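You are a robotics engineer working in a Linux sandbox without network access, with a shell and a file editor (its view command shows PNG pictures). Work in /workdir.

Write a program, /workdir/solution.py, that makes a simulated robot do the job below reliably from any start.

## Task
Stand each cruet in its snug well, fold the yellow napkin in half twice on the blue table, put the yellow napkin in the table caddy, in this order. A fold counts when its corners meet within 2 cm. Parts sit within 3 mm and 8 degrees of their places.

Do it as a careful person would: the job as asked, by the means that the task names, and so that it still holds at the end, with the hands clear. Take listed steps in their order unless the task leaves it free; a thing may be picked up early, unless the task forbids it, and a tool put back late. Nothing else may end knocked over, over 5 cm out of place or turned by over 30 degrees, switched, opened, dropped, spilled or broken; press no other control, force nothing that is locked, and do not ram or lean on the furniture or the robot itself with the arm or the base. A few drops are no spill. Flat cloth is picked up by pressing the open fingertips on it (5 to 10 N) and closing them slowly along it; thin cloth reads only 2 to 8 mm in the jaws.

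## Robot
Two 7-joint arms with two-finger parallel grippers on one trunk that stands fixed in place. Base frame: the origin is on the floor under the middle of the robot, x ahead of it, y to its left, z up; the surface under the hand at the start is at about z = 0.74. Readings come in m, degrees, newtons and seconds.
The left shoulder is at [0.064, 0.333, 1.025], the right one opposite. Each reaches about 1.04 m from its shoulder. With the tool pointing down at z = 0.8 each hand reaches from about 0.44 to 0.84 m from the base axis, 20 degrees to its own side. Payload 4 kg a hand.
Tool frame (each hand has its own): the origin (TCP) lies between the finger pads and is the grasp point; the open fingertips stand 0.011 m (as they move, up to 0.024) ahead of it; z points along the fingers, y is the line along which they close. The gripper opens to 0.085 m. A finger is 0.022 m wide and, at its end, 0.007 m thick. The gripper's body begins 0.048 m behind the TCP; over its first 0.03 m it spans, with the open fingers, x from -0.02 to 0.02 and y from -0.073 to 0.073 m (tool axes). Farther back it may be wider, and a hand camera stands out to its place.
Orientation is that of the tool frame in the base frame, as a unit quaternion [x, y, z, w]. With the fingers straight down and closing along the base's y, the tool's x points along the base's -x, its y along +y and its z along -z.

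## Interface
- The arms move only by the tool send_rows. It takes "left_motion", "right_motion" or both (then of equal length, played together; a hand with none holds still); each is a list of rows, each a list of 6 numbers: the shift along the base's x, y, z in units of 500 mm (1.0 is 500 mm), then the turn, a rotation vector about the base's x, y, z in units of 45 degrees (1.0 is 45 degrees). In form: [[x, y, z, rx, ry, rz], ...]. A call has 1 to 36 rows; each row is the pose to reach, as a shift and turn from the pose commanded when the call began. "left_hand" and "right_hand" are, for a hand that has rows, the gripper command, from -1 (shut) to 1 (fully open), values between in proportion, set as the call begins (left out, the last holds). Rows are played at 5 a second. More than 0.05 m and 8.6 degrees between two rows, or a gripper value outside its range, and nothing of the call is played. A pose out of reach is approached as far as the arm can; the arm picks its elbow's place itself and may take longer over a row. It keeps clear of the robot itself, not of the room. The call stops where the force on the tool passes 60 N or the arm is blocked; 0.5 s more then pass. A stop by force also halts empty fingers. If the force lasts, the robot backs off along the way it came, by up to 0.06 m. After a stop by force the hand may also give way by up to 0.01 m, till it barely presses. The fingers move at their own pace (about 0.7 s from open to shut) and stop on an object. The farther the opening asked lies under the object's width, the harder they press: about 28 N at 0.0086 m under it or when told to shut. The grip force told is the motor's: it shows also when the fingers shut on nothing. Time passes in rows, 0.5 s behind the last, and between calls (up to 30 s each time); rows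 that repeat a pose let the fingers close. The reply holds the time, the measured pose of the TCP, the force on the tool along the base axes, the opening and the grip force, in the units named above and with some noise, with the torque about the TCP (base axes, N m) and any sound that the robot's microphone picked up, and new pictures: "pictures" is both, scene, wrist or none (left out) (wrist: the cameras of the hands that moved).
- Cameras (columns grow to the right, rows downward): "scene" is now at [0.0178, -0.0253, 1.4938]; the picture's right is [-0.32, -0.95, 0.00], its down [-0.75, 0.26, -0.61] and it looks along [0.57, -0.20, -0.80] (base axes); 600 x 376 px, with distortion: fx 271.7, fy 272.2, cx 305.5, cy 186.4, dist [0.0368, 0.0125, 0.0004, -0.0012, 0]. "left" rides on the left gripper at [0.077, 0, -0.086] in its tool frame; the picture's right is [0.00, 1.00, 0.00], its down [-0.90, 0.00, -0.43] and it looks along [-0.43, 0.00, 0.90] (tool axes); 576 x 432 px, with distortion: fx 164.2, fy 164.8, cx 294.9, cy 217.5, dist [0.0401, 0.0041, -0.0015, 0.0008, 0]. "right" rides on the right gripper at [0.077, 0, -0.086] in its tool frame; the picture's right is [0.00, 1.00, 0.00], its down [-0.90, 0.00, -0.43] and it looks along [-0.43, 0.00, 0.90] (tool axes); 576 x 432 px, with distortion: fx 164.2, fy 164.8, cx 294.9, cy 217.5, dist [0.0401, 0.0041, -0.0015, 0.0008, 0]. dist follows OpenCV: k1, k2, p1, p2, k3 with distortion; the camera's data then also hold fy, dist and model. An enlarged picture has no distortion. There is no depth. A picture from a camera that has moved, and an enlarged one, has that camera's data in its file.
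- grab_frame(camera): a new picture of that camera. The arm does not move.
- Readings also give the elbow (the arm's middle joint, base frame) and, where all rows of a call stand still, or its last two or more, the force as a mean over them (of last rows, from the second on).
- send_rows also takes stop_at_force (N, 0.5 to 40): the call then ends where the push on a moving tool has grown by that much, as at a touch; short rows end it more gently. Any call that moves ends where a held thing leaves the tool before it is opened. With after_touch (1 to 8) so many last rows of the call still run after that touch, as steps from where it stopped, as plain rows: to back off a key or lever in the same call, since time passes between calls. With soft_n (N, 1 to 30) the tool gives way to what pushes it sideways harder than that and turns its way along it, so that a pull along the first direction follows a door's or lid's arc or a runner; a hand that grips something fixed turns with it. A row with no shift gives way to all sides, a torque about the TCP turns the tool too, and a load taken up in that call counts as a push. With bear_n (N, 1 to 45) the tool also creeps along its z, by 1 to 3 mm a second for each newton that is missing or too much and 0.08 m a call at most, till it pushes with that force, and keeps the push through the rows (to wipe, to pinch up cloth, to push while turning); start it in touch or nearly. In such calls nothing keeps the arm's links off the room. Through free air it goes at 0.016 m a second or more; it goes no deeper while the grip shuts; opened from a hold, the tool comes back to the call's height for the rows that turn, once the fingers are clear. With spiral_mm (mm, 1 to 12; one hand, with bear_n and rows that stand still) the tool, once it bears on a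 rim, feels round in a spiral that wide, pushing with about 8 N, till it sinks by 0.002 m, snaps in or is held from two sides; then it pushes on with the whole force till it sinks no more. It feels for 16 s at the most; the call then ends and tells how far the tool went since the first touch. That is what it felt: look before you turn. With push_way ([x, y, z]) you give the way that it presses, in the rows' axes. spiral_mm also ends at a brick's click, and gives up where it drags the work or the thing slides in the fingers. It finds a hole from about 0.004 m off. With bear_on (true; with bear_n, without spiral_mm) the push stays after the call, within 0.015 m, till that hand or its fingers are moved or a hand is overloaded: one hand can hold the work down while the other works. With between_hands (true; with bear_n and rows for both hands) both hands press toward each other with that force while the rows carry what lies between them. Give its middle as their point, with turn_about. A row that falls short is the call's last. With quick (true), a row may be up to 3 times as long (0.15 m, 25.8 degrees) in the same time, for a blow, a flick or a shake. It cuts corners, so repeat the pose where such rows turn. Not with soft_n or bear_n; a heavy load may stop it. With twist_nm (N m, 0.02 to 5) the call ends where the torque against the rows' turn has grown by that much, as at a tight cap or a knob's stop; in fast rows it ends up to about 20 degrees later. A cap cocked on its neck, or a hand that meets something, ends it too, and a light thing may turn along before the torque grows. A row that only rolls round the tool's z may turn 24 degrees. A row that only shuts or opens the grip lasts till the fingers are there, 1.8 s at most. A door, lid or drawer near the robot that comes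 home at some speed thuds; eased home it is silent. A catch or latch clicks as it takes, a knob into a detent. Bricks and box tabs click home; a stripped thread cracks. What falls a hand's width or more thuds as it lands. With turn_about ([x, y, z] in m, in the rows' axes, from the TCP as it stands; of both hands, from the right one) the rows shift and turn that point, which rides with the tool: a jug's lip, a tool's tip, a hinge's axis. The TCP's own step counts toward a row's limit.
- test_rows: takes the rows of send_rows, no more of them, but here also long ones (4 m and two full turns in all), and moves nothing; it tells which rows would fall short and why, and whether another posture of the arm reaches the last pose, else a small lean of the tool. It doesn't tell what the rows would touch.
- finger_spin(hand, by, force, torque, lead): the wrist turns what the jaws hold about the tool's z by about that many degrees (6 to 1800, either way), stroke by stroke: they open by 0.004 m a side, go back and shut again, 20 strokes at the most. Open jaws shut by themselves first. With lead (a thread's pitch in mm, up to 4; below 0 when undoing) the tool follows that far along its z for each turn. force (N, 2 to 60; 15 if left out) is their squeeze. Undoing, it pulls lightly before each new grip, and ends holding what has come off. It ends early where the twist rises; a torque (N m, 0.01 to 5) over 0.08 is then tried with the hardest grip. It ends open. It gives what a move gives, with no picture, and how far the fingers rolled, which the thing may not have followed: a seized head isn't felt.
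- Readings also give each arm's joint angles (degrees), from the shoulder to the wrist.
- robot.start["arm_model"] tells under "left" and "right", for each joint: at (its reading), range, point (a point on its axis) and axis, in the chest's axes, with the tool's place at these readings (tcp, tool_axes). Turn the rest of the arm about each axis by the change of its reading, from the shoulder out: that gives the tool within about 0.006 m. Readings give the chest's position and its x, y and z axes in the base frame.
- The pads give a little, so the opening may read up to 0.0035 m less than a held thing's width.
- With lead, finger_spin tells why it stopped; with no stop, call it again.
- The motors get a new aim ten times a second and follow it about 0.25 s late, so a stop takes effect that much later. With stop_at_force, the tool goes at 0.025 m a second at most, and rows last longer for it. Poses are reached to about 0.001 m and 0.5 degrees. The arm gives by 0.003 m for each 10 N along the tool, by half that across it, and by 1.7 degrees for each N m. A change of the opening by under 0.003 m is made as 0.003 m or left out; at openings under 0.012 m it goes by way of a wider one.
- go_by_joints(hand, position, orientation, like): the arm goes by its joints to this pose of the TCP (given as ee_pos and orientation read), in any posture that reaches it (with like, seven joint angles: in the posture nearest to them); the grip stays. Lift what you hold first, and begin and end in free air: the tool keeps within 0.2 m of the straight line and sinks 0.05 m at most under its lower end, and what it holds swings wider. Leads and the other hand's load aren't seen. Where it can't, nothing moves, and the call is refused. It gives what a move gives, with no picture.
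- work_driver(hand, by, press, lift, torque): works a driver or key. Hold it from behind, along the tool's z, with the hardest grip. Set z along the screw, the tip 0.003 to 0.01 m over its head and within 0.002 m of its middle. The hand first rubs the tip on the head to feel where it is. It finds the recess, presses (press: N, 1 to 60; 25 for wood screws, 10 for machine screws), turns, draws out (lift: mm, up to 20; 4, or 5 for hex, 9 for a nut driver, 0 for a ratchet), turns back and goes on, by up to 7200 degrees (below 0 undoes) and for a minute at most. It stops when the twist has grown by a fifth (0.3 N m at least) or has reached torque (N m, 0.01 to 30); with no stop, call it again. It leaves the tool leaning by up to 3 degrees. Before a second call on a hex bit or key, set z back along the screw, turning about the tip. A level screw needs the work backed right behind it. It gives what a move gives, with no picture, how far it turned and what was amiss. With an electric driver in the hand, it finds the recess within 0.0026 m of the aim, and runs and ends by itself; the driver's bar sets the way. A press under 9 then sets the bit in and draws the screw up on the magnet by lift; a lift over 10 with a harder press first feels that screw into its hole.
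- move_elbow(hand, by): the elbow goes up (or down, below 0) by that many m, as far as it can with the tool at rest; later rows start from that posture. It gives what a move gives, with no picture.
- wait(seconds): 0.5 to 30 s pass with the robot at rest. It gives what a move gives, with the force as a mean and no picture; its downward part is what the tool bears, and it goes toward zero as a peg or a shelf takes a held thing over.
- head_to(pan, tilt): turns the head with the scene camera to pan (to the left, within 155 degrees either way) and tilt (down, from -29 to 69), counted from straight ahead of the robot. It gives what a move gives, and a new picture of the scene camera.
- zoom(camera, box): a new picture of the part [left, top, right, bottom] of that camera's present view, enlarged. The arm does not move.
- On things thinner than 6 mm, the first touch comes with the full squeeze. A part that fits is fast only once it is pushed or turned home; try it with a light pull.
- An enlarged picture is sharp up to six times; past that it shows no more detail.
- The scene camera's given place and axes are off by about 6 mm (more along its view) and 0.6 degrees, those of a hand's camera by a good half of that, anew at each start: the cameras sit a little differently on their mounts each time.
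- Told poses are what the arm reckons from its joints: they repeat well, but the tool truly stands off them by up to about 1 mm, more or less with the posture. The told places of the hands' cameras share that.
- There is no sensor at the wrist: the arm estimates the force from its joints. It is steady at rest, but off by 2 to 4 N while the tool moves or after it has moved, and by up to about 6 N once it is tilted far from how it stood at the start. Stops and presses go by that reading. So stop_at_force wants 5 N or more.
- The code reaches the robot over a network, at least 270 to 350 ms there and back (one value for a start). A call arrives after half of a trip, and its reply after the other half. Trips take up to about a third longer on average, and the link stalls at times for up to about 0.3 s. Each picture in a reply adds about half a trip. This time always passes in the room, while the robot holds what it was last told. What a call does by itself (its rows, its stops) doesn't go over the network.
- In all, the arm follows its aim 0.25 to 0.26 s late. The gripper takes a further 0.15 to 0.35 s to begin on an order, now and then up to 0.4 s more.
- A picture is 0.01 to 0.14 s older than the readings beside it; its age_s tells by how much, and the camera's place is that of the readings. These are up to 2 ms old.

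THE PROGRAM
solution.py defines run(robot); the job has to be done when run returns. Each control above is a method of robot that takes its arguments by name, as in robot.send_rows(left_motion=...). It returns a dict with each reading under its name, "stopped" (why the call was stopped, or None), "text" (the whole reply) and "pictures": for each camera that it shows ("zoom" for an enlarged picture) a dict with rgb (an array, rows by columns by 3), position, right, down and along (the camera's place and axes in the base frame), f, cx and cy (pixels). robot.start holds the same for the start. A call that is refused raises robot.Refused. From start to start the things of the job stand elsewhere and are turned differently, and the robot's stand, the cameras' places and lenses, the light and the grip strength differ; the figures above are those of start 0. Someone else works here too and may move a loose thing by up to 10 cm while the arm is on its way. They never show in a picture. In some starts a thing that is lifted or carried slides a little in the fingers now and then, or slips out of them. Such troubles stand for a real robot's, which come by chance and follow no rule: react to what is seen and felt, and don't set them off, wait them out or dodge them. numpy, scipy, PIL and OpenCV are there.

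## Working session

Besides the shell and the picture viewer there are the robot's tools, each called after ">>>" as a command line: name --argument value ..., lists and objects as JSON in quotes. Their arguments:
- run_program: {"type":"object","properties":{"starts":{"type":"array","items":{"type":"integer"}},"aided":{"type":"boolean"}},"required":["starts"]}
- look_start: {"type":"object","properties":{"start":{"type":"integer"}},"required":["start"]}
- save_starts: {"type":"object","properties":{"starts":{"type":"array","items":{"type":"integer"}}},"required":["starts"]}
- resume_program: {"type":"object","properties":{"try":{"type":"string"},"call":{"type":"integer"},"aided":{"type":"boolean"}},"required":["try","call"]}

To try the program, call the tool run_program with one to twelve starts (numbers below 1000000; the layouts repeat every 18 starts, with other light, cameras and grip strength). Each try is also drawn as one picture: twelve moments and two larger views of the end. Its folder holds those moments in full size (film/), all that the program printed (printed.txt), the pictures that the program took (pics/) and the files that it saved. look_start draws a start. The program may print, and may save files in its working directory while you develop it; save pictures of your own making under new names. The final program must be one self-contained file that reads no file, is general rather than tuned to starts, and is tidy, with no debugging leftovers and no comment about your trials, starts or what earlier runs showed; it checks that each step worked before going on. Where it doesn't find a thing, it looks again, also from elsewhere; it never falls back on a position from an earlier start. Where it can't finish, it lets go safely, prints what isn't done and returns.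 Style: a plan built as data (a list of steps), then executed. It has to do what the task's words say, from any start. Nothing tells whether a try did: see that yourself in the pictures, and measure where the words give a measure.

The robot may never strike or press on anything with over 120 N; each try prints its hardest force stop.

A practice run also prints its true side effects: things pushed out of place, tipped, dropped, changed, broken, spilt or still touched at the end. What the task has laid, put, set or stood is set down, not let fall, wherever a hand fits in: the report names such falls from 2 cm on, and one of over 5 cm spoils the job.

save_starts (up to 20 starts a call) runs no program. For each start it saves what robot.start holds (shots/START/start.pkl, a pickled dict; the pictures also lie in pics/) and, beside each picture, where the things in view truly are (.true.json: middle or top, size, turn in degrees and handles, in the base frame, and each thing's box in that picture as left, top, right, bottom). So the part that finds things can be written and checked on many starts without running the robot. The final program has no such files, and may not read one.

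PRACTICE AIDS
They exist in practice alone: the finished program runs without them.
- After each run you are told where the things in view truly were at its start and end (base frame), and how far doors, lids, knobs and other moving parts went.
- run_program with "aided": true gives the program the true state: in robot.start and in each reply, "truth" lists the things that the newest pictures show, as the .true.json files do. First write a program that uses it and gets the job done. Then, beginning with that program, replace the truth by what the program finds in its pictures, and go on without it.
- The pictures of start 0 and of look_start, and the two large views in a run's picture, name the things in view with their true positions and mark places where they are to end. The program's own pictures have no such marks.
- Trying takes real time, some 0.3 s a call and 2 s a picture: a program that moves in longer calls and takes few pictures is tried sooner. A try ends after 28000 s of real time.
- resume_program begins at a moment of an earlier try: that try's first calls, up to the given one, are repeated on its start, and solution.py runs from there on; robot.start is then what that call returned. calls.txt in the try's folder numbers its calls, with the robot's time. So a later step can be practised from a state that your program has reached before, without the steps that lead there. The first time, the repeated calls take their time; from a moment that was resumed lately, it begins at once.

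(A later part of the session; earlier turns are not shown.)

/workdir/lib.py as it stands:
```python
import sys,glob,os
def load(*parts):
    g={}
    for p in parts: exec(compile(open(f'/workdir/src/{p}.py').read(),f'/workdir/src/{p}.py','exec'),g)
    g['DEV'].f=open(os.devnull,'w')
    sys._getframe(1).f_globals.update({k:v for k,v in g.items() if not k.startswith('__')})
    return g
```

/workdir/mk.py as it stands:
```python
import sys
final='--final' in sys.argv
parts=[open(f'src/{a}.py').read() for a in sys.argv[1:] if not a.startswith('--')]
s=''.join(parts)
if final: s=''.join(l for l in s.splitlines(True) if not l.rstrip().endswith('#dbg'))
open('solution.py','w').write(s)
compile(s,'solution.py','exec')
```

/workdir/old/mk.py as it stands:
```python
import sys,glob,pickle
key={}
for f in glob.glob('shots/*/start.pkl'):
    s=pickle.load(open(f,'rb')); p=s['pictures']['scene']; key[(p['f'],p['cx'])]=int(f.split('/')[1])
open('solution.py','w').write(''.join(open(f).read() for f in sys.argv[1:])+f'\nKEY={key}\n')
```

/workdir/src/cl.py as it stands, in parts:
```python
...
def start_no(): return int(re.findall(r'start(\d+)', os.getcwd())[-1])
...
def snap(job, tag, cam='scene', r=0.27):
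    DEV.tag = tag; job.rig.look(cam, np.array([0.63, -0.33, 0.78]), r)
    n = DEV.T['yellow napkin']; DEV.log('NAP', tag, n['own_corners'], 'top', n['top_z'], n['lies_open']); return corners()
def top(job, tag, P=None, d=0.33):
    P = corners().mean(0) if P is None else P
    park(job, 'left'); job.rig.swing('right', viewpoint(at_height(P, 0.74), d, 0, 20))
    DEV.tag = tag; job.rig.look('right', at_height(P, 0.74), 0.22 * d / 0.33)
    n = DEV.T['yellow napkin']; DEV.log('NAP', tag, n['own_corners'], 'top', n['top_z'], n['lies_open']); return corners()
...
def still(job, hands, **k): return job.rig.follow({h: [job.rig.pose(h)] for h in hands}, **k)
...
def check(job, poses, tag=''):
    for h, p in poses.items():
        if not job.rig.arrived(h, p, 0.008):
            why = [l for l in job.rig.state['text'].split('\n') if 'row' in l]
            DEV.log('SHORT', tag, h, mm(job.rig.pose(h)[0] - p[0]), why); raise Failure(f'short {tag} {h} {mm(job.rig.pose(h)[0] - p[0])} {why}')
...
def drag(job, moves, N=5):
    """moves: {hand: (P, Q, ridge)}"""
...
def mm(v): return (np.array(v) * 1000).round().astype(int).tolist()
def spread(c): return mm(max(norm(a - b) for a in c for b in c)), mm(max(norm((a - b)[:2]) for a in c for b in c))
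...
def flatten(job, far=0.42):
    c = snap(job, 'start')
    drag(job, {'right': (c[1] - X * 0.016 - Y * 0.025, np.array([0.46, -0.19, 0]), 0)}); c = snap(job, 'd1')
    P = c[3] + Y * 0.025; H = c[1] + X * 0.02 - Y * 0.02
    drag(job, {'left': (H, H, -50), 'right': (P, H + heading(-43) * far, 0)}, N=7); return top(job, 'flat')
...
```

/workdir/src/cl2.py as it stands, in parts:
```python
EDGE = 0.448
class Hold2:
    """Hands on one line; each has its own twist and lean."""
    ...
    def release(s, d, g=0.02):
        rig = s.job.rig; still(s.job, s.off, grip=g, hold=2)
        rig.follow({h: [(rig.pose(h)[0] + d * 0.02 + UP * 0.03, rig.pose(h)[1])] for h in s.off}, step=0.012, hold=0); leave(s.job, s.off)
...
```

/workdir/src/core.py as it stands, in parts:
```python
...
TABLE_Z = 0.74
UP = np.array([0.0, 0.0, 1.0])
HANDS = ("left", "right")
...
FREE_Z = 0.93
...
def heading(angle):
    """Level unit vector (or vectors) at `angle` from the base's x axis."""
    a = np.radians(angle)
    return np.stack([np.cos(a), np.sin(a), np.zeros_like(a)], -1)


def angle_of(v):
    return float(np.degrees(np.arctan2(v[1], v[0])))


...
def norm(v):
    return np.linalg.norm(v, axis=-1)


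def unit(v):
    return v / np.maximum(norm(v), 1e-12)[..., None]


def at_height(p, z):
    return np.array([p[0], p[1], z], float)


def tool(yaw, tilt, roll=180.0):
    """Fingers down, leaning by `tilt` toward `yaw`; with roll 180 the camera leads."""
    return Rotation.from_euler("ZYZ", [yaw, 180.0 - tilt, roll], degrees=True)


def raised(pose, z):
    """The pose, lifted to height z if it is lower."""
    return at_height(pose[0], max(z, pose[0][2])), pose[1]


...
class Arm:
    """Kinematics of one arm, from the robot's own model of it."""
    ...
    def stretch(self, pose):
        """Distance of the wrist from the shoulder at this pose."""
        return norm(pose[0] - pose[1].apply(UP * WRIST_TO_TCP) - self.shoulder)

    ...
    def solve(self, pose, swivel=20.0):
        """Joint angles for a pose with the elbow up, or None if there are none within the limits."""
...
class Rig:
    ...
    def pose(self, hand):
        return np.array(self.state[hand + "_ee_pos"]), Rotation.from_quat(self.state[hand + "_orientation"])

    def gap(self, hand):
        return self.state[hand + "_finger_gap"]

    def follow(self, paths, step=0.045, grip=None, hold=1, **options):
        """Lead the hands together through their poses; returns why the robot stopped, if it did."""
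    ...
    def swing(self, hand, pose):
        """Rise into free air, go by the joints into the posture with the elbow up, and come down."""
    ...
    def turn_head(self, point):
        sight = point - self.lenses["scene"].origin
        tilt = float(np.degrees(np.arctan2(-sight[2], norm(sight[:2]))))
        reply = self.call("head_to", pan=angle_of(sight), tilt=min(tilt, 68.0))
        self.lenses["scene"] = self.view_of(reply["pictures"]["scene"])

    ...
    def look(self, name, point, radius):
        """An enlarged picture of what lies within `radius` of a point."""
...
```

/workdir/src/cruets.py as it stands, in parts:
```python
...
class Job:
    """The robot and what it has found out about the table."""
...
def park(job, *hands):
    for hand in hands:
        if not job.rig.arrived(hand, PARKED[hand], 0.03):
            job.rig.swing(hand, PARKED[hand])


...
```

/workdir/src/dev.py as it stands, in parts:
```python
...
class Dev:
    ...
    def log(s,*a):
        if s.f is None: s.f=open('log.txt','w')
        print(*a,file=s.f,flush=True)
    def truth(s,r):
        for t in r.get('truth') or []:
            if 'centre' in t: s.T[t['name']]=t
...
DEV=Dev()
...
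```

>>> run_program --starts '[0,18,36,54,72,90]' --aided true

```text
start 0: the program ran to its end; ended at 247 s after 100 calls; force stops 0; side effects: none; picture: runs/021_start0/film.png
truly, at the start (base frame, m): table caddy middle [0.61, 0.027, 0.753], turned -91.0 degrees; oil cruet middle [0.687, -0.572, 0.798], turned 10.0 degrees; vinegar cruet middle [0.732, -0.641, 0.793], turned -144.0 degrees; mustard cruet middle [0.613, -0.571, 0.776], turned 31.0 degrees; salt cruet middle [0.618, -0.639, 0.782], turned -41.0 degrees; pepper cruet middle [0.552, -0.595, 0.779], turned -15.0 degrees; herb cruet middle [0.484, -0.691, 0.77], turned -21.0 degrees; yellow napkin middle [0.66, -0.336, 0.749], its own corners [[0.79, -0.19, 0.741], [0.648, -0.19, 0.741], [0.512, -0.48, 0.741], [0.683, -0.476, 0.741]], 48% lying open; blue table top [0.813, -0.26, 0.74], turned -90.0 degrees; table caddy top [0.577, 0.028, 0.747], turned -91.0 degrees; cork tray middle [0.628, -0.61, 0.747], turned -90.0 degrees
truly, at the end (base frame, m): table caddy middle [0.61, 0.027, 0.753], turned -91.0 degrees; oil cruet middle [0.687, -0.572, 0.798], turned 10.0 degrees; vinegar cruet middle [0.732, -0.641, 0.793], turned -144.0 degrees; mustard cruet middle [0.613, -0.571, 0.776], turned 31.0 degrees; salt cruet middle [0.618, -0.639, 0.782], turned -41.0 degrees; pepper cruet middle [0.552, -0.595, 0.779], turned -15.0 degrees; herb cruet middle [0.484, -0.691, 0.77], turned -21.0 degrees; yellow napkin middle [0.582, -0.308, 0.744], its own corners [[0.535, -0.121, 0.741], [0.49, -0.145, 0.741], [0.489, -0.481, 0.741], [0.595, -0.428, 0.74]], 54% lying open; blue table top [0.813, -0.26, 0.74], turned -90.0 degrees; table caddy top [0.577, 0.028,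 0.747], turned -91.0 degrees; cork tray middle [0.628, -0.61, 0.747], turned -90.0 degrees
fold1 [45, 24, 0] [106, 53, -1]
FAILED short approach left [-110, 36, 172] ['left hand out of reach, approached as far as the arm can: row 1 (row 1: the arm would meet the other arm; short by 0.038 m and 1.0 degrees)']

start 18: the program ran to its end; ended at 450 s after 193 calls; force stops 0; side effects: none; picture: runs/021_start18/film.png
truly, at the start (base frame, m): table caddy middle [0.61, 0.027, 0.753], turned -91.0 degrees; oil cruet middle [0.687, -0.572, 0.798], turned 10.0 degrees; vinegar cruet middle [0.732, -0.641, 0.793], turned -144.0 degrees; mustard cruet middle [0.613, -0.571, 0.776], turned 31.0 degrees; salt cruet middle [0.618, -0.639, 0.782], turned -41.0 degrees; pepper cruet middle [0.552, -0.595, 0.779], turned -15.0 degrees; herb cruet middle [0.484, -0.691, 0.77], turned -21.0 degrees; yellow napkin middle [0.66, -0.337, 0.749], its own corners [[0.79, -0.19, 0.741], [0.648, -0.19, 0.741], [0.512, -0.48, 0.741], [0.683, -0.477, 0.741]], 48% lying open; blue table top [0.813, -0.26, 0.74], turned -90.0 degrees; table caddy top [0.577, 0.028, 0.747], turned -91.0 degrees; cork tray middle [0.628, -0.61, 0.747], turned -90.0 degrees
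truly, at the end (base frame, m): table caddy middle [0.61, 0.027, 0.753], turned -91.0 degrees; oil cruet middle [0.687, -0.572, 0.798], turned 10.0 degrees; vinegar cruet middle [0.732, -0.641, 0.793], turned -144.0 degrees; mustard cruet middle [0.613, -0.571, 0.776], turned 31.0 degrees; salt cruet middle [0.618, -0.639, 0.782], turned -41.0 degrees; pepper cruet middle [0.552, -0.595, 0.779], turned -15.0 degrees; herb cruet middle [0.484, -0.691, 0.77], turned -21.0 degrees; yellow napkin middle [0.589, -0.241, 0.745], its own corners [[0.501, -0.182, 0.741], [0.517, -0.168, 0.741], [0.502, -0.145, 0.741], [0.505, -0.178, 0.742]], 30% lying open; blue table top [0.813, -0.26, 0.74], turned -90.0 degrees; table caddy top [0.577, 0.028, 0.747], turned -91.0 degrees; cork tray middle [0.628, -0.61, 0.747], turned -90.0 degrees
fold1 [40, 20, 0] [-1, 23, 0]
fold1 [35, 18, 0] [10, 15, 0]
fold2 (37, 37) [[-5, -14, 0], [11, 0, 0], [-4, 23, 0], [-1, -10, 1]]

start 36: the program ran to its end; ended at 452 s after 180 calls; force stops 0; side effects: none; picture: runs/021_start36/film.png
truly, at the start (base frame, m): table caddy middle [0.61, 0.027, 0.753], turned -91.0 degrees; oil cruet middle [0.687, -0.572, 0.798], turned 10.0 degrees; vinegar cruet middle [0.732, -0.641, 0.793], turned -144.0 degrees; mustard cruet middle [0.613, -0.571, 0.776], turned 31.0 degrees; salt cruet middle [0.618, -0.639, 0.782], turned -41.0 degrees; pepper cruet middle [0.552, -0.595, 0.779], turned -15.0 degrees; herb cruet middle [0.484, -0.691, 0.77], turned -21.0 degrees; yellow napkin middle [0.66, -0.337, 0.749], its own corners [[0.79, -0.19, 0.741], [0.648, -0.19, 0.741], [0.512, -0.48, 0.741], [0.683, -0.477, 0.741]], 48% lying open; blue table top [0.813, -0.26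, 0.74], turned -90.0 degrees; table caddy top [0.577, 0.028, 0.747], turned -91.0 degrees; cork tray middle [0.628, -0.61, 0.747], turned -90.0 degrees
truly, at the end (base frame, m): table caddy middle [0.61, 0.027, 0.753], turned -91.0 degrees; oil cruet middle [0.687, -0.572, 0.798], turned 10.0 degrees; vinegar cruet middle [0.732, -0.641, 0.793], turned -144.0 degrees; mustard cruet middle [0.613, -0.571, 0.776], turned 31.0 degrees; salt cruet middle [0.618, -0.639, 0.782], turned -41.0 degrees; pepper cruet middle [0.552, -0.595, 0.779], turned -15.0 degrees; herb cruet middle [0.484, -0.691, 0.77], turned -21.0 degrees; yellow napkin middle [0.585, -0.247, 0.745], its own corners [[0.507, -0.187, 0.741], [0.519, -0.155, 0.741], [0.496, -0.143, 0.742], [0.491, -0.208, 0.741]], 32% lying open; blue table top [0.813, -0.26, 0.74], turned -90.0 degrees; table caddy top [0.577, 0.028, 0.747], turned -91.0 degrees; cork tray middle [0.628, -0.61, 0.747], turned -90.0 degrees
fold1 [36, 3, 0] [43, 37, -1]
fold1 [27, -1, 0] [40, 35, -1]
fold2 (65, 65) [[4, -14, 0], [16, 18, 0], [-7, 30, 1], [-12, -35, 0]]

start 54: the program ran to its end; ended at 392 s after 172 calls; force stops 0; side effects: none; picture: runs/021_start54/film.png
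truly, at the start (base frame, m): table caddy middle [0.61, 0.027, 0.753], turned -91.0 degrees; oil cruet middle [0.687, -0.572, 0.798], turned 10.0 degrees; vinegar cruet middle [0.732, -0.641, 0.793], turned -144.0 degrees; mustard cruet middle [0.613, -0.571, 0.776], turned 31.0 degrees; salt cruet middle [0.618, -0.639, 0.782], turned -41.0 degrees; pepper cruet middle [0.552, -0.595, 0.779], turned -15.0 degrees; herb cruet middle [0.484, -0.691, 0.77], turned -21.0 degrees; yellow napkin middle [0.66, -0.337, 0.749], its own corners [[0.79, -0.19, 0.741], [0.648, -0.19, 0.741], [0.512, -0.48, 0.741], [0.683, -0.477, 0.741]], 48% lying open; blue table top [0.813, -0.26, 0.74], turned -90.0 degrees; table caddy top [0.577, 0.028, 0.747], turned -91.0 degrees; cork tray middle [0.628, -0.61, 0.747], turned -90.0 degrees
truly, at the end (base frame, m): table caddy middle [0.61, 0.027, 0.753], turned -91.0 degrees; oil cruet middle [0.687, -0.572, 0.798], turned 10.0 degrees; vinegar cruet middle [0.732, -0.641, 0.793], turned -144.0 degrees; mustard cruet middle [0.613, -0.571, 0.776], turned 31.0 degrees; salt cruet middle [0.618, -0.639, 0.782], turned -41.0 degrees; pepper cruet middle [0.552, -0.595, 0.779], turned -15.0 degrees; herb cruet middle [0.484, -0.691, 0.77], turned -21.0 degrees; yellow napkin middle [0.588, -0.317, 0.743], its own corners [[0.506, -0.166, 0.741], [0.493, -0.147, 0.741], [0.488, -0.47, 0.741], [0.575, -0.497, 0.741]], 56% lying open; blue table top [0.813, -0.26, 0.74], turned -90.0 degrees; table caddy top [0.577, 0.028, 0.747], turned -91.0 degrees; cork tray middle [0.628, -0.61, 0.747], turned -90.0 degrees
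fold1 [33, -3, 0] [53, 1, 0]
fold1 [13, -19, 0] [87, -27, 0]
FAILED short approach left [-109, 42, 172] ['left hand out of reach, approached as far as the arm can: row 1 (row 1: the arm would meet the other arm; short by 0.039 m and 1.0 degrees)']

start 72: the program ran to its end; ended at 435 s after 182 calls; force stops 0; side effects: none; picture: runs/021_start72/film.png
truly, at the start (base frame, m): table caddy middle [0.61, 0.027, 0.753], turned -91.0 degrees; oil cruet middle [0.687, -0.572, 0.798], turned 10.0 degrees; vinegar cruet middle [0.732, -0.641, 0.793], turned -144.0 degrees; mustard cruet middle [0.613, -0.571, 0.776], turned 31.0 degrees; salt cruet middle [0.618, -0.639, 0.782], turned -41.0 degrees; pepper cruet middle [0.552, -0.595, 0.779], turned -15.0 degrees; herb cruet middle [0.484, -0.691, 0.77], turned -21.0 degrees; yellow napkin middle [0.66, -0.337, 0.749], its own corners [[0.79, -0.19, 0.741], [0.648, -0.19, 0.741], [0.512, -0.48, 0.741], [0.683, -0.477, 0.741]], 48% lying open; blue table top [0.813, -0.26, 0.74], turned -90.0 degrees; table caddy top [0.577, 0.028, 0.747], turned -91.0 degrees
truly, at the end (base frame, m): table caddy middle [0.61, 0.027, 0.753], turned -91.0 degrees; oil cruet middle [0.687, -0.572, 0.798], turned 10.0 degrees; vinegar cruet middle [0.732, -0.641, 0.793], turned -144.0 degrees; mustard cruet middle [0.613, -0.571, 0.776], turned 31.0 degrees; salt cruet middle [0.618, -0.639, 0.782], turned -41.0 degrees; pepper cruet middle [0.552, -0.595, 0.779], turned -15.0 degrees; herb cruet middle [0.484, -0.691, 0.77], turned -21.0 degrees; yellow napkin middle [0.59, -0.247, 0.744], its own corners [[0.483, -0.212, 0.741], [0.537, -0.153, 0.741], [0.531, -0.135, 0.741], [0.51, -0.175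, 0.741]], 31% lying open; blue table top [0.813, -0.26, 0.74], turned -90.0 degrees; table caddy top [0.577, 0.028, 0.747], turned -91.0 degrees; cork tray middle [0.628, -0.61, 0.747], turned -90.0 degrees
fold1 [54, 31, 0] [5, 31, 0]
fold1 [55, 47, 0] [38, -11, 0]
fold2 (91, 91) [[-32, -43, 0], [22, 16, 0], [16, 34, 0], [-5, -6, 0]]

start 90: the program ran to its end; ended at 416 s after 180 calls; force stops 0; side effects: none; picture: runs/021_start90/film.png
truly, at the start (base frame, m): table caddy middle [0.61, 0.027, 0.753], turned -91.0 degrees; oil cruet middle [0.687, -0.572, 0.798], turned 10.0 degrees; vinegar cruet middle [0.732, -0.641, 0.793], turned -144.0 degrees; mustard cruet middle [0.613, -0.571, 0.776], turned 31.0 degrees; salt cruet middle [0.618, -0.639, 0.782], turned -41.0 degrees; pepper cruet middle [0.552, -0.595, 0.779], turned -15.0 degrees; herb cruet middle [0.484, -0.691, 0.77], turned -21.0 degrees; yellow napkin middle [0.66, -0.336, 0.749], its own corners [[0.79, -0.19, 0.741], [0.648, -0.19, 0.741], [0.512, -0.48, 0.741], [0.683, -0.476, 0.741]], 48% lying open; blue table top [0.813, -0.26, 0.74], turned -90.0 degrees; table caddy top [0.577, 0.028, 0.747], turned -91.0 degrees; cork tray middle [0.628, -0.61, 0.747], turned -90.0 degrees
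truly, at the end (base frame, m): table caddy middle [0.633, 0.074, 0.753], turned -89.0 degrees; oil cruet middle [0.687, -0.572, 0.798], turned 10.0 degrees; vinegar cruet middle [0.732, -0.641, 0.793], turned -144.0 degrees; mustard cruet middle [0.613, -0.571, 0.776], turned 31.0 degrees; salt cruet middle [0.618, -0.639, 0.782], turned -41.0 degrees; pepper cruet middle [0.552, -0.595, 0.779], turned -15.0 degrees; herb cruet middle [0.484, -0.691, 0.77], turned -21.0 degrees; yellow napkin middle [0.583, -0.243, 0.743], its own corners [[0.492, -0.204, 0.741], [0.507, -0.169, 0.741], [0.491, -0.143, 0.741], [0.493, -0.184, 0.741]], 32% lying open; blue table top [0.813, -0.26, 0.74], turned -90.0 degrees; table caddy top [0.6, 0.073, 0.747], turned -89.0 degrees; cork tray middle [0.628, -0.61, 0.747], turned -90.0 degrees
fold1 [38, 12, 0] [23, 15, 0]
fold1 [23, 6, 0] [38, -5, 0]
fold2 (61, 61) [[-4, -29, 0], [11, 6, 0], [-5, 32, 0], [-3, -9, 0]]
```

```bash
cd /workdir; grep -h "^P1" runs/021_*/log.txt | sort | cut -c1-150; grep -h "^P2" runs/021_*/log.txt | sort | cut -c1-150
```

```text
P1 (0.016, 7, 0.04) L [14, -10] R [10, 18] [(-0.11, 0.21), (-0.07, -0.01)] [24, 24] left over [4, 16, 6, 6]
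P1 (0.016, 7, 0.04) L [18, 18] R [-2, 2] [(-0.18, 0.14), (-0.25, -0.01)] [8, 0] left over [7, 18, 3, 11]
P1 (0.016, 7, 0.04) L [24, 4] R [22, 7] [(-0.28, 0.06), (-0.06, 0.06)] [14, 14] left over [13, 8, 6, 9]
P1 (0.016, 7, 0.04) L [9, 17] R [7, 14] [(0.0, -0.03), (-0.21, 0.18)] [19, 51] left over [2, 5, 11, 1]
P1 (0.032, 11, 0.03) L [-6, 5] R [7, 18] [(-0.08, 0.07), (0.09, -0.15)] [19, 35] left over [13, 13, 15, 3]
P1 (0.032, 11, 0.03) L [12, 50] R [12, 18] [(-0.2, -0.01), (-0.26, 0.2)] [0, 14] left over [4, 9, 19, 2]
P1 (0.032, 11, 0.03) L [3, 6] R [9, 2] [(-0.55, -0.09), (-0.31, 0.13)] [49, 21] left over [1, 1, 2, 10]
P1 (0.032, 11, 0.03) L [7, 39] R [7, 18] [(-0.45, 0.03), (0.01, -0.08)] [28, 21] left over [3, 24, 5, 2]
P1 (0.032, 11, 0.04) L [19, 4] R [25, 19] [(-0.35, 0.09), (-0.14, 0.18)] [22, 25] left over [6, 10, 11, 8]
P1 (0.032, 11, 0.04) L [22, 1] R [7, 18] [(-0.05, 0.14), (-0.24, 0.44)] [20, 40] left over [5, 10, 15, 7]
P1 (0.032, 11, 0.04) L [25, 18] R [12, 17] [(-0.14, 0.15), (-0.15, 0.22)] [21, 48] left over [11, 3, 5, 3]
P1 (0.032, 11, 0.04) L [38, 33] R [10, 20] [(-0.31, -0.01), (-0.25, 0.14)] [35, 35] left over [18, 16, 9, 9]
P1 (0.032, 11, 0.055) L [25, 26] R [7, 22] [(-0.25, -0.01), (0.0, 0.07)] [24, 21] left over [7, 3, 9, 9]
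P1 (0.032, 11, 0.055) L [30, 23] R [16, 25] [(-0.03, 0.24), (0.27, -0.09)] [24, 49] left over [10, 4, 8, 5]
P1 (0.032, 11, 0.055) L [41, 27] R [24, 25] [(0.08, 0.04), (0.09, 0.13)] [19, 51] left over [28, 4, 4, 13]
P1 (0.032, 11, 0.055) L [41, 29] R [19, 14] [(0.15, -0.13), (0.03, -0.07)] [32, 28] left over [16, 9, 6, 7]
P1 (0.032, 7, 0.04) L [12, 34] R [14, 19] [(0.01, 0.17), (-0.15, 0.21)] [24, 20] left over [3, 15, 5, 3]
P1 (0.032, 7, 0.04) L [18, 22] R [16, 19] [(-0.09, 0.04), (0.01, 0.05)] [21, 21] left over [10, 28, 3, 5]
P1 (0.032, 7, 0.04) L [18, 38] R [10, 6] [(-0.12, 0.04), (0.04, 0.0)] [22, 22] left over [5, 16, 13, 4]
P1 (0.032, 7, 0.04) L [19, 30] R [9, 20] [(-0.33, 0.13), (-0.15, 0.31)] [32, 18] left over [4, 16, 4, 4]
P1 (0.032, 7, 0.055) L [21, 30] R [37, 13] [(-0.26, -0.03), (0.01, 0.04)] [32, 80] left over [2, 8, 7, 15]
P1 (0.032, 7, 0.055) L [23, 2] R [23, 36] [(-0.25, -0.12), (-0.16, 0.12)] [24, 24] left over [5, 18, 22, 4]
P1 (0.032, 7, 0.055) L [30, 25] R [16, 22] [(-0.07, 0.04), (-0.07, 0.23)] [19, 41] left over [16, 5, 2, 6]
P1 (0.032, 7, 0.055) L [36, 17] R [11, 36] [(0.0, -0.03), (0.01, 0.03)] [21, 21] left over [6, 14, 16, 11]
P2 (0.042, 11, 0.048, 0) top [20, 13] bot [22, 14] [(0.39, 0.1), (0.02, -0.1)] [101, 35] left over [10, 9, 11, 7]
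P2 (0.042, 11, 0.048, 0) top [25, 13] bot [25, 15] [(0.22, 0.01), (-0.14, -0.06)] [97, 27] left over [11, 8, 4, 11]
P2 (0.042, 11, 0.048, 0) top [37, 18] bot [25, 15] [(0.4, 0.0), (-0.08, -0.13)] [40, 25] left over [16, 20, 2, 2]
P2 (0.042, 11, 0.048, 0) top [48, 29] bot [44, 15] [(-0.1, -0.2), (0.03, 0.04)] [21, 28] left over [33, 30, 12, 13]
P2 (0.042, 11, 0.06, -15) top [25, 25] bot [30, 19] [(-0.32, -0.06), (0.13, -0.04)] [35, 35] left over [6, 9, 7, 2]
P2 (0.042, 11, 0.06, -15) top [28, 18] bot [36, 17] [(0.13, -0.1), (0.06, 0.13)] [36, 43] left over [4, 10, 7, 4]
P2 (0.042, 11, 0.06, -15) top [34, 29] bot [25, 19] [(-0.27, -0.07), (0.38, 0.07)] [33, 24] left over [3, 7, 3, 12]
P2 (0.042, 11, 0.06, 0) top [29, 34] bot [20, 25] [(0.36, -0.04), (0.0, -0.09)] [38, 38] left over [17, 4, 9, 8]
P2 (0.042, 11, 0.06, 0) top [29, 36] bot [25, 24] [(0.29, -0.1), (0.1, 0.06)] [29, 101] left over [3, 3, 7, 9]
P2 (0.042, 11, 0.06, 0) top [48, 20] bot [43, 20] [(-0.24, -0.14), (0.12, 0.12)] [27, 81] left over [13, 9, 6, 7]
P2 (0.042, 11, 0.075, 0) top [35, 35] bot [35, 16] [(-0.08, -0.2), (0.05, 0.24)] [59, 81] left over [24, 9, 3, 26]
P2 (0.042, 11, 0.075, 0) top [41, 27] bot [41, 28] [(0.06, -0.17), (-0.11, 0.05)] [27, 39] left over [7, 4, 10, 9]
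P2 (0.042, 11, 0.075, 0) top [51, 32] bot [31, 32] [(0.01, -0.08), (0.07, -0.03)] [32, 63] left over [9, 5, 2, 4]
P2 (0.042, 7, 0.06, 0) top [12, 42] bot [13, 28] [(0.03, 0.28), (-0.25, 0.01)] [35, 24] left over [26, 23, 34, 24]
P2 (0.042, 7, 0.06, 0) top [13, 15] bot [13, 15] [(0.59, 0.08), (-0.04, -0.18)] [73, 35] left over [9, 10, 4, 7]
P2 (0.042, 7, 0.06, 0) top [19, 38] bot [24, 15] [(0.13, 0.11), (0.08, 0.1)] [25, 50] left over [3, 7, 11, 13]
P2 (0.042, 7, 0.075, 0) top [31, 32] bot [33, 32] [(-0.0, -0.12), (-0.13, -0.04)] [73, 80] left over [1, 6, 5, 4]
P2 (0.042, 7, 0.075, 0) top [40, 35] bot [41, 31] [(-0.11, -0.01), (-0.07, 0.18)] [32, 59] left over [7, 1, 7, 13]
P2 (0.042, 7, 0.075, 0) top [43, 31] bot [41, 28] [(-0.14, -0.25), (-0.1, -0.33)] [24, 93] left over [3, 1, 5, 8]
P2 (0.042, 7, 0.075, 0) top [49, 43] bot [34, -8] [(0.23, -0.15), (-0.07, -0.26)] [21, 38] left over [13, 11, 14, 25]
```

```bash
cd /workdir; python - <<'EOF'
import pickle,cv2,glob,numpy as np
def im(p): return cv2.imdecode(pickle.load(open(glob.glob(p)[0],'rb'))['pic']['rgb'],1)
a=im('runs/021_start72/v*_again.pkl'); b=im('runs/020_start0/v*_f2.pkl'); print(a.shape,b.shape)
a=cv2.resize(a,(1000,750),interpolation=cv2.INTER_CUBIC)[:,150:900]; b=cv2.resize(b,(1000,750),interpolation=cv2.INTER_CUBIC)[:,150:900]
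cv2.imwrite('my/a.png',np.hstack([a,b]))
EOF
```

```text
(435, 576, 3) (435, 576, 3)
```

View /workdir/my/a.png

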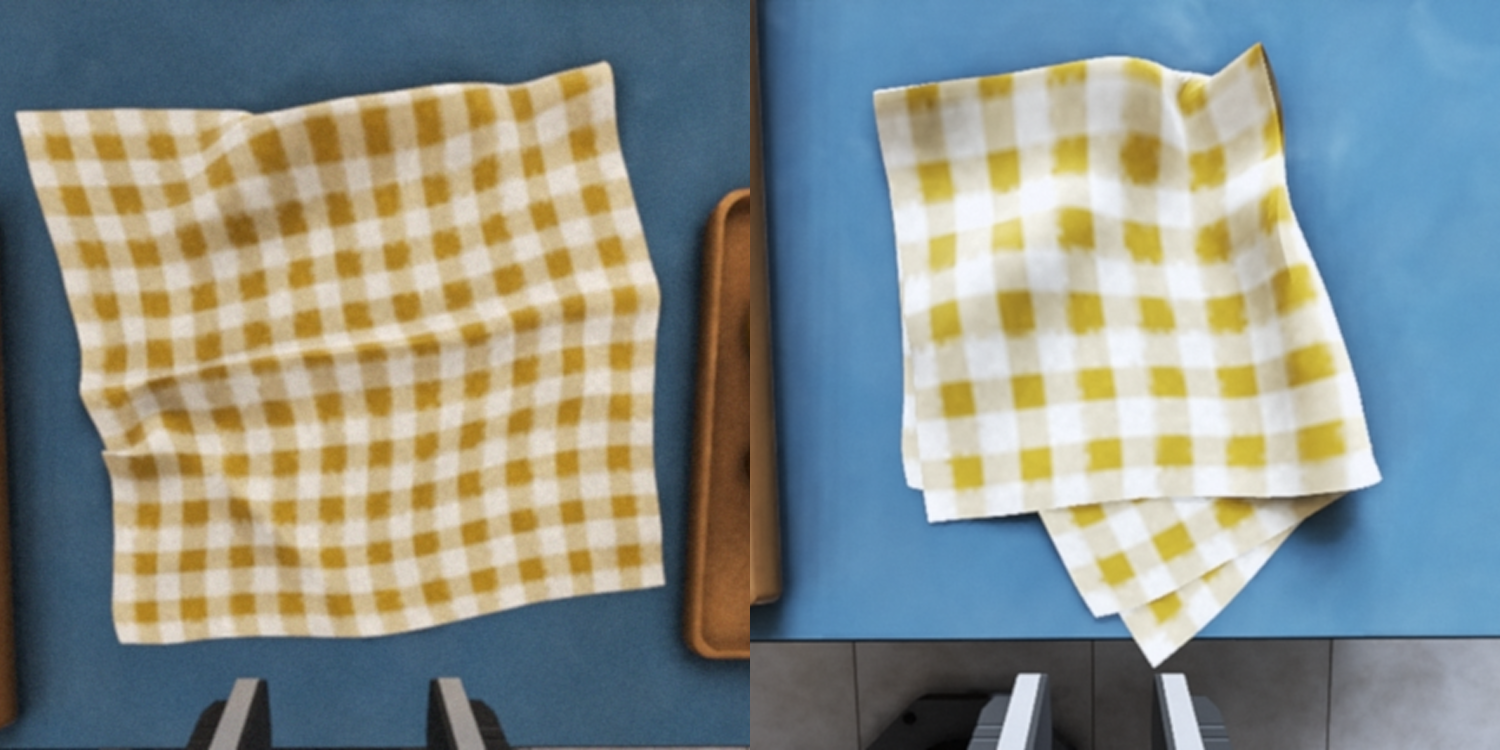

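```bash
cd /workdir; cat > t9.py <<'EOF'
from lib import *
load('core','dev','sight')
import pickle
st=pickle.load(open('shots/0/start.pkl','rb'))
arms={h:Arm(st,h) for h in HANDS}
print(arms['left'].limits.tolist())
def face(p,yaw,pitch,roll):
    t=tool(yaw,90-pitch,roll); return np.array(p)-t.apply(UP)*0.024,t
for h,pts,yaws in (('right',[(0.435,-0.48,0.74),(0.435,-0.33,0.74),(0.385,-0.42,0.74),(0.385,-0.57,0.74),(0.40,-0.48,1.10),(0.40,-0.33,1.10),(0.72,-0.48,0.84)],(30,45,60)),('left',[(0.435,-0.17,0.74),(0.385,-0.26,0.74),(0.435,-0.33,0.74),(0.40,-0.17,1.10),(0.72,-0.17,0.84),(0.67,-0.26,0.84)],(-20,-35,-50))):
    for p in pts:
        out=[]
        for yaw in yaws:
            for pitch in (35,50):
                po=face(p,yaw,pitch,90); j=arms[h].solve(po)
                out.append(f"{yaw}/{pitch}:{arms[h].stretch(po):.2f}"+('X' if j is None else f"({j[1]:.0f},{j[3]:.0f},{j[5]:.0f})"))
        print(h[0],p,' '.join(out))
print(tool(45,50,90).as_matrix().round(2))
EOF
python t9.py | head -30
```

```text
[[-175.0, 175.0], [-126.0, 126.0], [-175.0, 175.0], [2.0, 145.0], [-175.0, 175.0], [-117.0, 117.0], [-175.0, 175.0]]
r (0.435, -0.48, 0.74) 30/35:0.33(62,128,36) 30/50:0.32(51,130,21) 45/35:0.39(62,116,41) 45/50:0.37(52,120,27) 60/35:0.46(63,103,52) 60/50:0.43(54,109,38)
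r (0.435, -0.33, 0.74) 30/35:0.21X 30/50:0.22X 45/35:0.28(64,138,39) 45/50:0.27(52,139,25) 60/35:0.35(62,125,36) 60/50:0.32(51,129,22)
r (0.385, -0.42, 0.74) 30/35:0.26X 30/50:0.24X 45/35:0.32(62,129,35) 45/50:0.29(51,134,21) 60/35:0.38(61,118,43) 60/50:0.35(52,124,29)
r (0.385, -0.57, 0.74) 30/35:0.39(62,116,41) 30/50:0.37(52,120,27) 45/35:0.46(63,103,52) 45/50:0.42(54,110,38) 60/35:0.52(66,90,64) 60/50:0.47(56,100,50)
r (0.4, -0.48, 1.1) 30/35:0.40(16,114,67) 30/50:0.44X 45/35:0.45(21,103,78) 45/50:0.48X 60/35:0.51(26,92,90) 60/50:0.52(21,89,87)
r (0.4, -0.33, 1.1) 30/35:0.31X 30/50:0.38(20,119,54) 45/35:0.36(15,122,65) 45/50:0.41(16,113,64) 60/35:0.41(16,113,75) 60/50:0.44X
r (0.72, -0.48, 0.84) 30/35:0.51(55,93,32) 30/50:0.54X 45/35:0.58(60,76,49) 45/50:0.59X 60/35:0.65(68,56,70) 60/50:0.65(62,56,65)
l (0.435, -0.17, 0.74) -20/35:0.44(62,109,64) -20/50:0.46(55,103,45) -35/35:0.39(61,118,63) -35/50:0.43(54,110,38) -50/35:0.37(61,122,59) -50/50:0.41(53,113,30)
l (0.385, -0.26, 0.74) -20/35:0.51(65,93,62) -20/50:0.53(60,88,49) -35/35:0.46(63,105,58) -35/50:0.49(57,97,39) -50/35:0.42(62,112,54) -50/50:0.47(56,102,30)
l (0.435, -0.33, 0.74) -20/35:0.59(70,75,57) -20/50:0.61(67,67,48) -35/35:0.54(67,87,49) -35/50:0.58(63,78,36) -50/35:0.50(65,95,41) -50/50:0.55(61,83,23)
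l (0.4, -0.17, 1.1) -20/35:0.50(24,96,66) -20/50:0.56(25,81,67) -35/35:0.45X -35/50:0.53(21,88,54) -50/35:0.43(18,109,27) -50/50:0.51(19,92,42)
l (0.72, -0.17, 0.84) -20/35:0.57(59,78,34) -20/50:0.63(59,62,35) -35/35:0.55(58,82,20) -35/50:0.62(58,66,24) -50/35:0.56(59,80,-8) -50/50:0.62(59,64,21)
l (0.67, -0.26, 0.84) -20/35:0.61(63,68,40) -20/50:0.66(64,51,43) -35/35:0.58(60,76,25) -35/50:0.64(61,59,30) -50/35:0.58(60,77,10) -50/50:0.64(61,59,24)
[[-0.71  0.45  0.54]
 [ 0.71  0.45  0.54]
 [-0.    0.77 -0.64]]
```

```bash
cd /workdir; cat > t9.py <<'EOF'
from lib import *
load('core','dev','sight')
import pickle
st=pickle.load(open('shots/0/start.pkl','rb'))
arms={h:Arm(st,h) for h in HANDS}
for a in arms.values(): a.limits=a.limits*1.0; a.limits[6]=[-400,400]
def face(p,yaw,pitch,roll):
    t=tool(yaw,90-pitch,roll); return np.array(p)-t.apply(UP)*0.024,t
for h,pts,yaws in (('right',[(0.435,-0.48,0.74),(0.435,-0.33,0.74),(0.385,-0.57,0.74),(0.40,-0.48,1.10),(0.40,-0.33,1.10),(0.72,-0.48,0.84),(0.72,-0.33,0.84)],(40,55)),('left',[(0.435,-0.17,0.74),(0.385,-0.26,0.74),(0.40,-0.17,1.10),(0.72,-0.17,0.84),(0.67,-0.26,0.84)],(-15,-35))):
    for p in pts:
        out=[]
        for yaw in yaws:
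            for sw in (0,30):
                j=arms[h].solve(face(p,yaw,42,90),sw)
                out.append(f"{yaw}/sw{sw}:"+('X' if j is None else f"({j[4]:.0f},{j[5]:.0f},{j[6]:.0f})"))
        print(h[0],p,' '.join(out))
EOF
python t9.py | head -30
```

```text
r (0.435, -0.48, 0.74) 40/sw0:(-78,50,-95) 40/sw30:(-53,23,-115) 55/sw0:(-59,55,-106) 55/sw30:(-26,36,-134)
r (0.435, -0.33, 0.74) 40/sw0:X 40/sw30:X 55/sw0:(-89,49,-83) 55/sw30:(-82,19,-87)
r (0.385, -0.57, 0.74) 40/sw0:(-59,55,-106) 40/sw30:(-27,36,-134) 55/sw0:(-45,64,-111) 55/sw30:(-15,50,-138)
r (0.4, -0.48, 1.1) 40/sw0:(-46,85,-154) 40/sw30:(-27,69,-175) 55/sw0:(-42,94,-148) 55/sw30:(-24,81,-168)
r (0.4, -0.33, 1.1) 40/sw0:(-51,73,-166) 40/sw30:(-30,55,172) 55/sw0:(-47,82,-156) 55/sw30:(-29,65,-178)
r (0.72, -0.48, 0.84) 40/sw0:(-65,53,-151) 40/sw30:(-29,36,-172) 55/sw0:(-54,69,-154) 55/sw30:(-23,57,-169)
r (0.72, -0.33, 0.84) 40/sw0:(-82,41,-143) 40/sw30:(-45,18,-166) 55/sw0:(-65,54,-149) 55/sw30:(-29,38,-170)
l (0.435, -0.17, 0.74) -15/sw0:(103,39,116) -15/sw30:(111,65,126) -35/sw0:(146,39,97) -35/sw30:(136,57,126)
l (0.385, -0.26, 0.74) -15/sw0:(81,42,135) -15/sw30:(100,66,135) -35/sw0:(122,33,114) -35/sw30:(122,56,133)
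l (0.4, -0.17, 1.1) -15/sw0:(50,57,-175) -15/sw30:(75,78,174) -35/sw0:(45,35,-154) -35/sw30:(75,57,-172)
l (0.72, -0.17, 0.84) -15/sw0:(67,24,-178) -15/sw30:(95,43,177) -35/sw0:(43,2,-136) -35/sw30:(99,23,-170)
l (0.67, -0.26, 0.84) -15/sw0:(57,33,-172) -15/sw30:(88,49,-180) -35/sw0:(56,10,-155) -35/sw30:(94,29,-170)
```

```bash
cd /workdir; cat > src/cl3.py <<'EOF'

YAW = {'left': -20, 'right': 50}
def face(p, yaw, pitch=42):
    t = tool(yaw, 90 - pitch, 270); return np.array(p, float) - t.apply(UP) * 0.024, t
def face_grasp(job, P, yaw=YAW, g=0.06, tag='fg'):
    rig = job.rig
    if 'left' not in P: park(job, 'left')
    for h in ('right', 'left'):
        if h in P: rig.swing(h, face(at_height(P[h] - heading(yaw[h]) * 0.05, FREE_Z), yaw[h]))
    rig.follow({h: [face(P[h] - heading(yaw[h]) * 0.05, yaw[h])] for h in P}, grip=g, step=0.035, hold=1)
    goal = {h: face(P[h], yaw[h]) for h in P}
    st = rig.follow({h: [goal[h]] for h in P}, step=0.012, hold=2, stop_at_force=10); check(job, goal, 'face')
    for h in P: DEV.tag = tag + 'open' + h[0]; rig.look(h, P[h], 0.05)
    still(job, P, grip=0.025, hold=0); still(job, P, grip=0, hold=0)
    for h in P: DEV.tag = tag + 'shut' + h[0]; rig.look(h, P[h], 0.05)
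    DEV.log('R', tag, 'gaps', [rig.gap(h) for h in P], st)
def face_go(job, ways, yaw=YAW, pitch=42, **kw):
    w = {h: [face(p, yaw[h], pitch) for p in ps] for h, ps in ways.items()}
    job.rig.follow(w, **kw); check(job, {h: q[-1] for h, q in w.items()}, 'fgo')
def face_release(job, hands, yaw=YAW, g=0.016):
    rig = job.rig; still(job, hands, grip=g, hold=1)
    rig.follow({h: [(rig.pose(h)[0] - heading(yaw[h]) * 0.05, rig.pose(h)[1])] for h in hands}, step=0.01, hold=0)
    rig.follow({h: [raised(rig.pose(h), FREE_Z)] for h in hands}, hold=0)
def fold_back(job, P, held, far, tag, yc, over=0.03, hl=0.012):
    """P: tip points; held: the corner each hand holds; far: function giving the corners to meet."""
    off = {h: at_height(P[h] - held[h], 0) for h in P}; ym = np.mean([P[h][1] for h in P])
    def at(x, z): return {h: np.array([x, P[h][1] - ym + yc, TABLE_Z + z]) for h in P}
    def go(pts, **kw): face_go(job, {h: [q[h] for q in pts] for h in P}, **kw)
    xt = np.mean([P[h][0] for h in P])
    go([{h: P[h] + UP * 0.05 for h in P}, at(xt + 0.03, 0.20), at(xt + 0.03, 0.36), at(EDGE - 0.04, 0.36)], step=0.025, hold=2)
    c = snap(job, tag + 'hang'); DEV.log('R', tag, 'hang', [job.rig.gap(h) for h in P], mm(c))
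    x = EDGE - over + 0.235
    go([at(EDGE - 0.03, 0.14), at(x, 0.14)], step=0.02, hold=2)
    c = snap(job, tag + 'comb'); B = far(c); DEV.log('R', tag, 'comb', mm(c))
    more = EDGE - over - np.mean([B[h][0] for h in P])
    if more > 0.006:
        x += more; go([at(x, 0.14)], step=0.01, hold=1); c = snap(job, tag + 'comb'); B = far(c); DEV.log('R', tag, 'comb', mm(c))
    T = {h: at_height(B[h] + off[h], TABLE_Z + hl) for h in P}
    go([{h: T[h] + X * 0.15 + UP * 0.14 for h in P}, {h: T[h] + X * 0.03 + UP * 0.04 for h in P}, T], step=0.015, hold=2)
    c = snap(job, tag + 'laid'); DEV.log('R', tag, 'laid', mm(c))
    face_release(job, P)
def tip_points(yl, yr, z=TABLE_Z + 0.002): return {'left': np.array([EDGE - 0.008, yl, z]), 'right': np.array([EDGE - 0.013, yr, z])}
def fold1_mid(job, c, ins=0.028):
    e = unit(at_height(c[1] - c[2], 0))
    ML = c[1] + unit(c[0] - c[1]) * 0.167; MR = c[2] + unit(c[3] - Y * 0.02 - c[2]) * 0.167
    P = {'left': ML - e * (ins + 0.012), 'right': MR + e * ins}; line = angle_of(MR - ML); half = norm(P['left'] - P['right']) / 2
    H = Hold2(job, P, line, {'left': 0, 'right': 0}, {'left': 30, 'right': 4}, 0.04)
    def at(x, y, h, u): return (np.array([x, y, 0]) + heading(u) * half, h, u, 0, 0)
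    H.go([(H.M, 0.09, line, 0, 1), (H.M, 0.18, line, 0, 1), at(EDGE - 0.035, -0.21, 0.18, -90)], step=0.018, hold=3)
    c = snap(job, 'f1hang'); DEV.log('R f1 hang', mm(c[0] - c[1]), mm(c[3] - c[2]))
    H.go([at(EDGE - 0.035, -0.21, 0.04, -90), at(0.58, -0.21, 0.04, -85), at(0.595, -0.21, 0.03, -65), at(0.575, -0.205, 0.025, -45), at(0.52, -0.19, 0.02, -22),
          at(0.475, -0.175, 0.015, -5), at(EDGE - 0.033 + ins + 0.012, -0.165, 0.012, 0)], step=0.012, hold=2)
    c = snap(job, 'f1laid'); DEV.log('R f1 laid', mm(c[0] - c[1]), mm(c[3] - c[2]))
    H.release(Y)
EOF
cat > src/x7.py <<'EOF'
def trial(robot):
    job = Job(robot); rig = job.rig; DEV.truth(robot.start); k = start_no() // 18
    park(job, 'left'); rig.turn_head(np.array([0.6, -0.3, 0.74]))
    c = flatten(job, 0.40)
    if k < 2:
        A, B = c[1] + X * 0.055 - Y * 0.03, c[2] + X * 0.055 + Y * 0.03
        drag(job, {'left': (A, np.array([EDGE + 0.02, A[1], 0]), -50), 'right': (B, np.array([EDGE + 0.02, B[1], 0]), 0)}); c = top(job, 'over')
        P = tip_points(c[1][1] - 0.018, c[2][1] + 0.022); face_grasp(job, P)
        fold_back(job, P, {'left': c[1], 'right': c[2]}, lambda c: {'left': c[0], 'right': c[3]}, 'f1', -0.315)
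        c = top(job, 'f1'); print('fold1', mm(c[0] - c[1]), mm(c[3] - c[2])); return
    fold1_mid(job, c); c = top(job, 'f1'); print('fold1', mm(c[0] - c[1]), mm(c[3] - c[2]), mm(c))
    A = (c[0] + c[1]) / 2; side = heading(angle_of((c[2] + c[3]) / 2 - A) + 90); ML = A + side * 0.165
    P = tip_points(ML[1] - 0.025, A[1] + 0.024); face_grasp(job, P)
    fold_back(job, P, {'left': ML, 'right': A}, lambda c: {'left': (c[2] + c[3]) / 2 + ML - A, 'right': (c[2] + c[3]) / 2}, 'f2', -0.28)
    c = top(job, 'f2', np.array([0.52, -0.28, 0]), 0.25); print('fold2', spread(c), mm(c - c.mean(0)))
EOF
python mk.py core dev sight cruets cl cl2 cl3 x7
```

```text
(no output)
```

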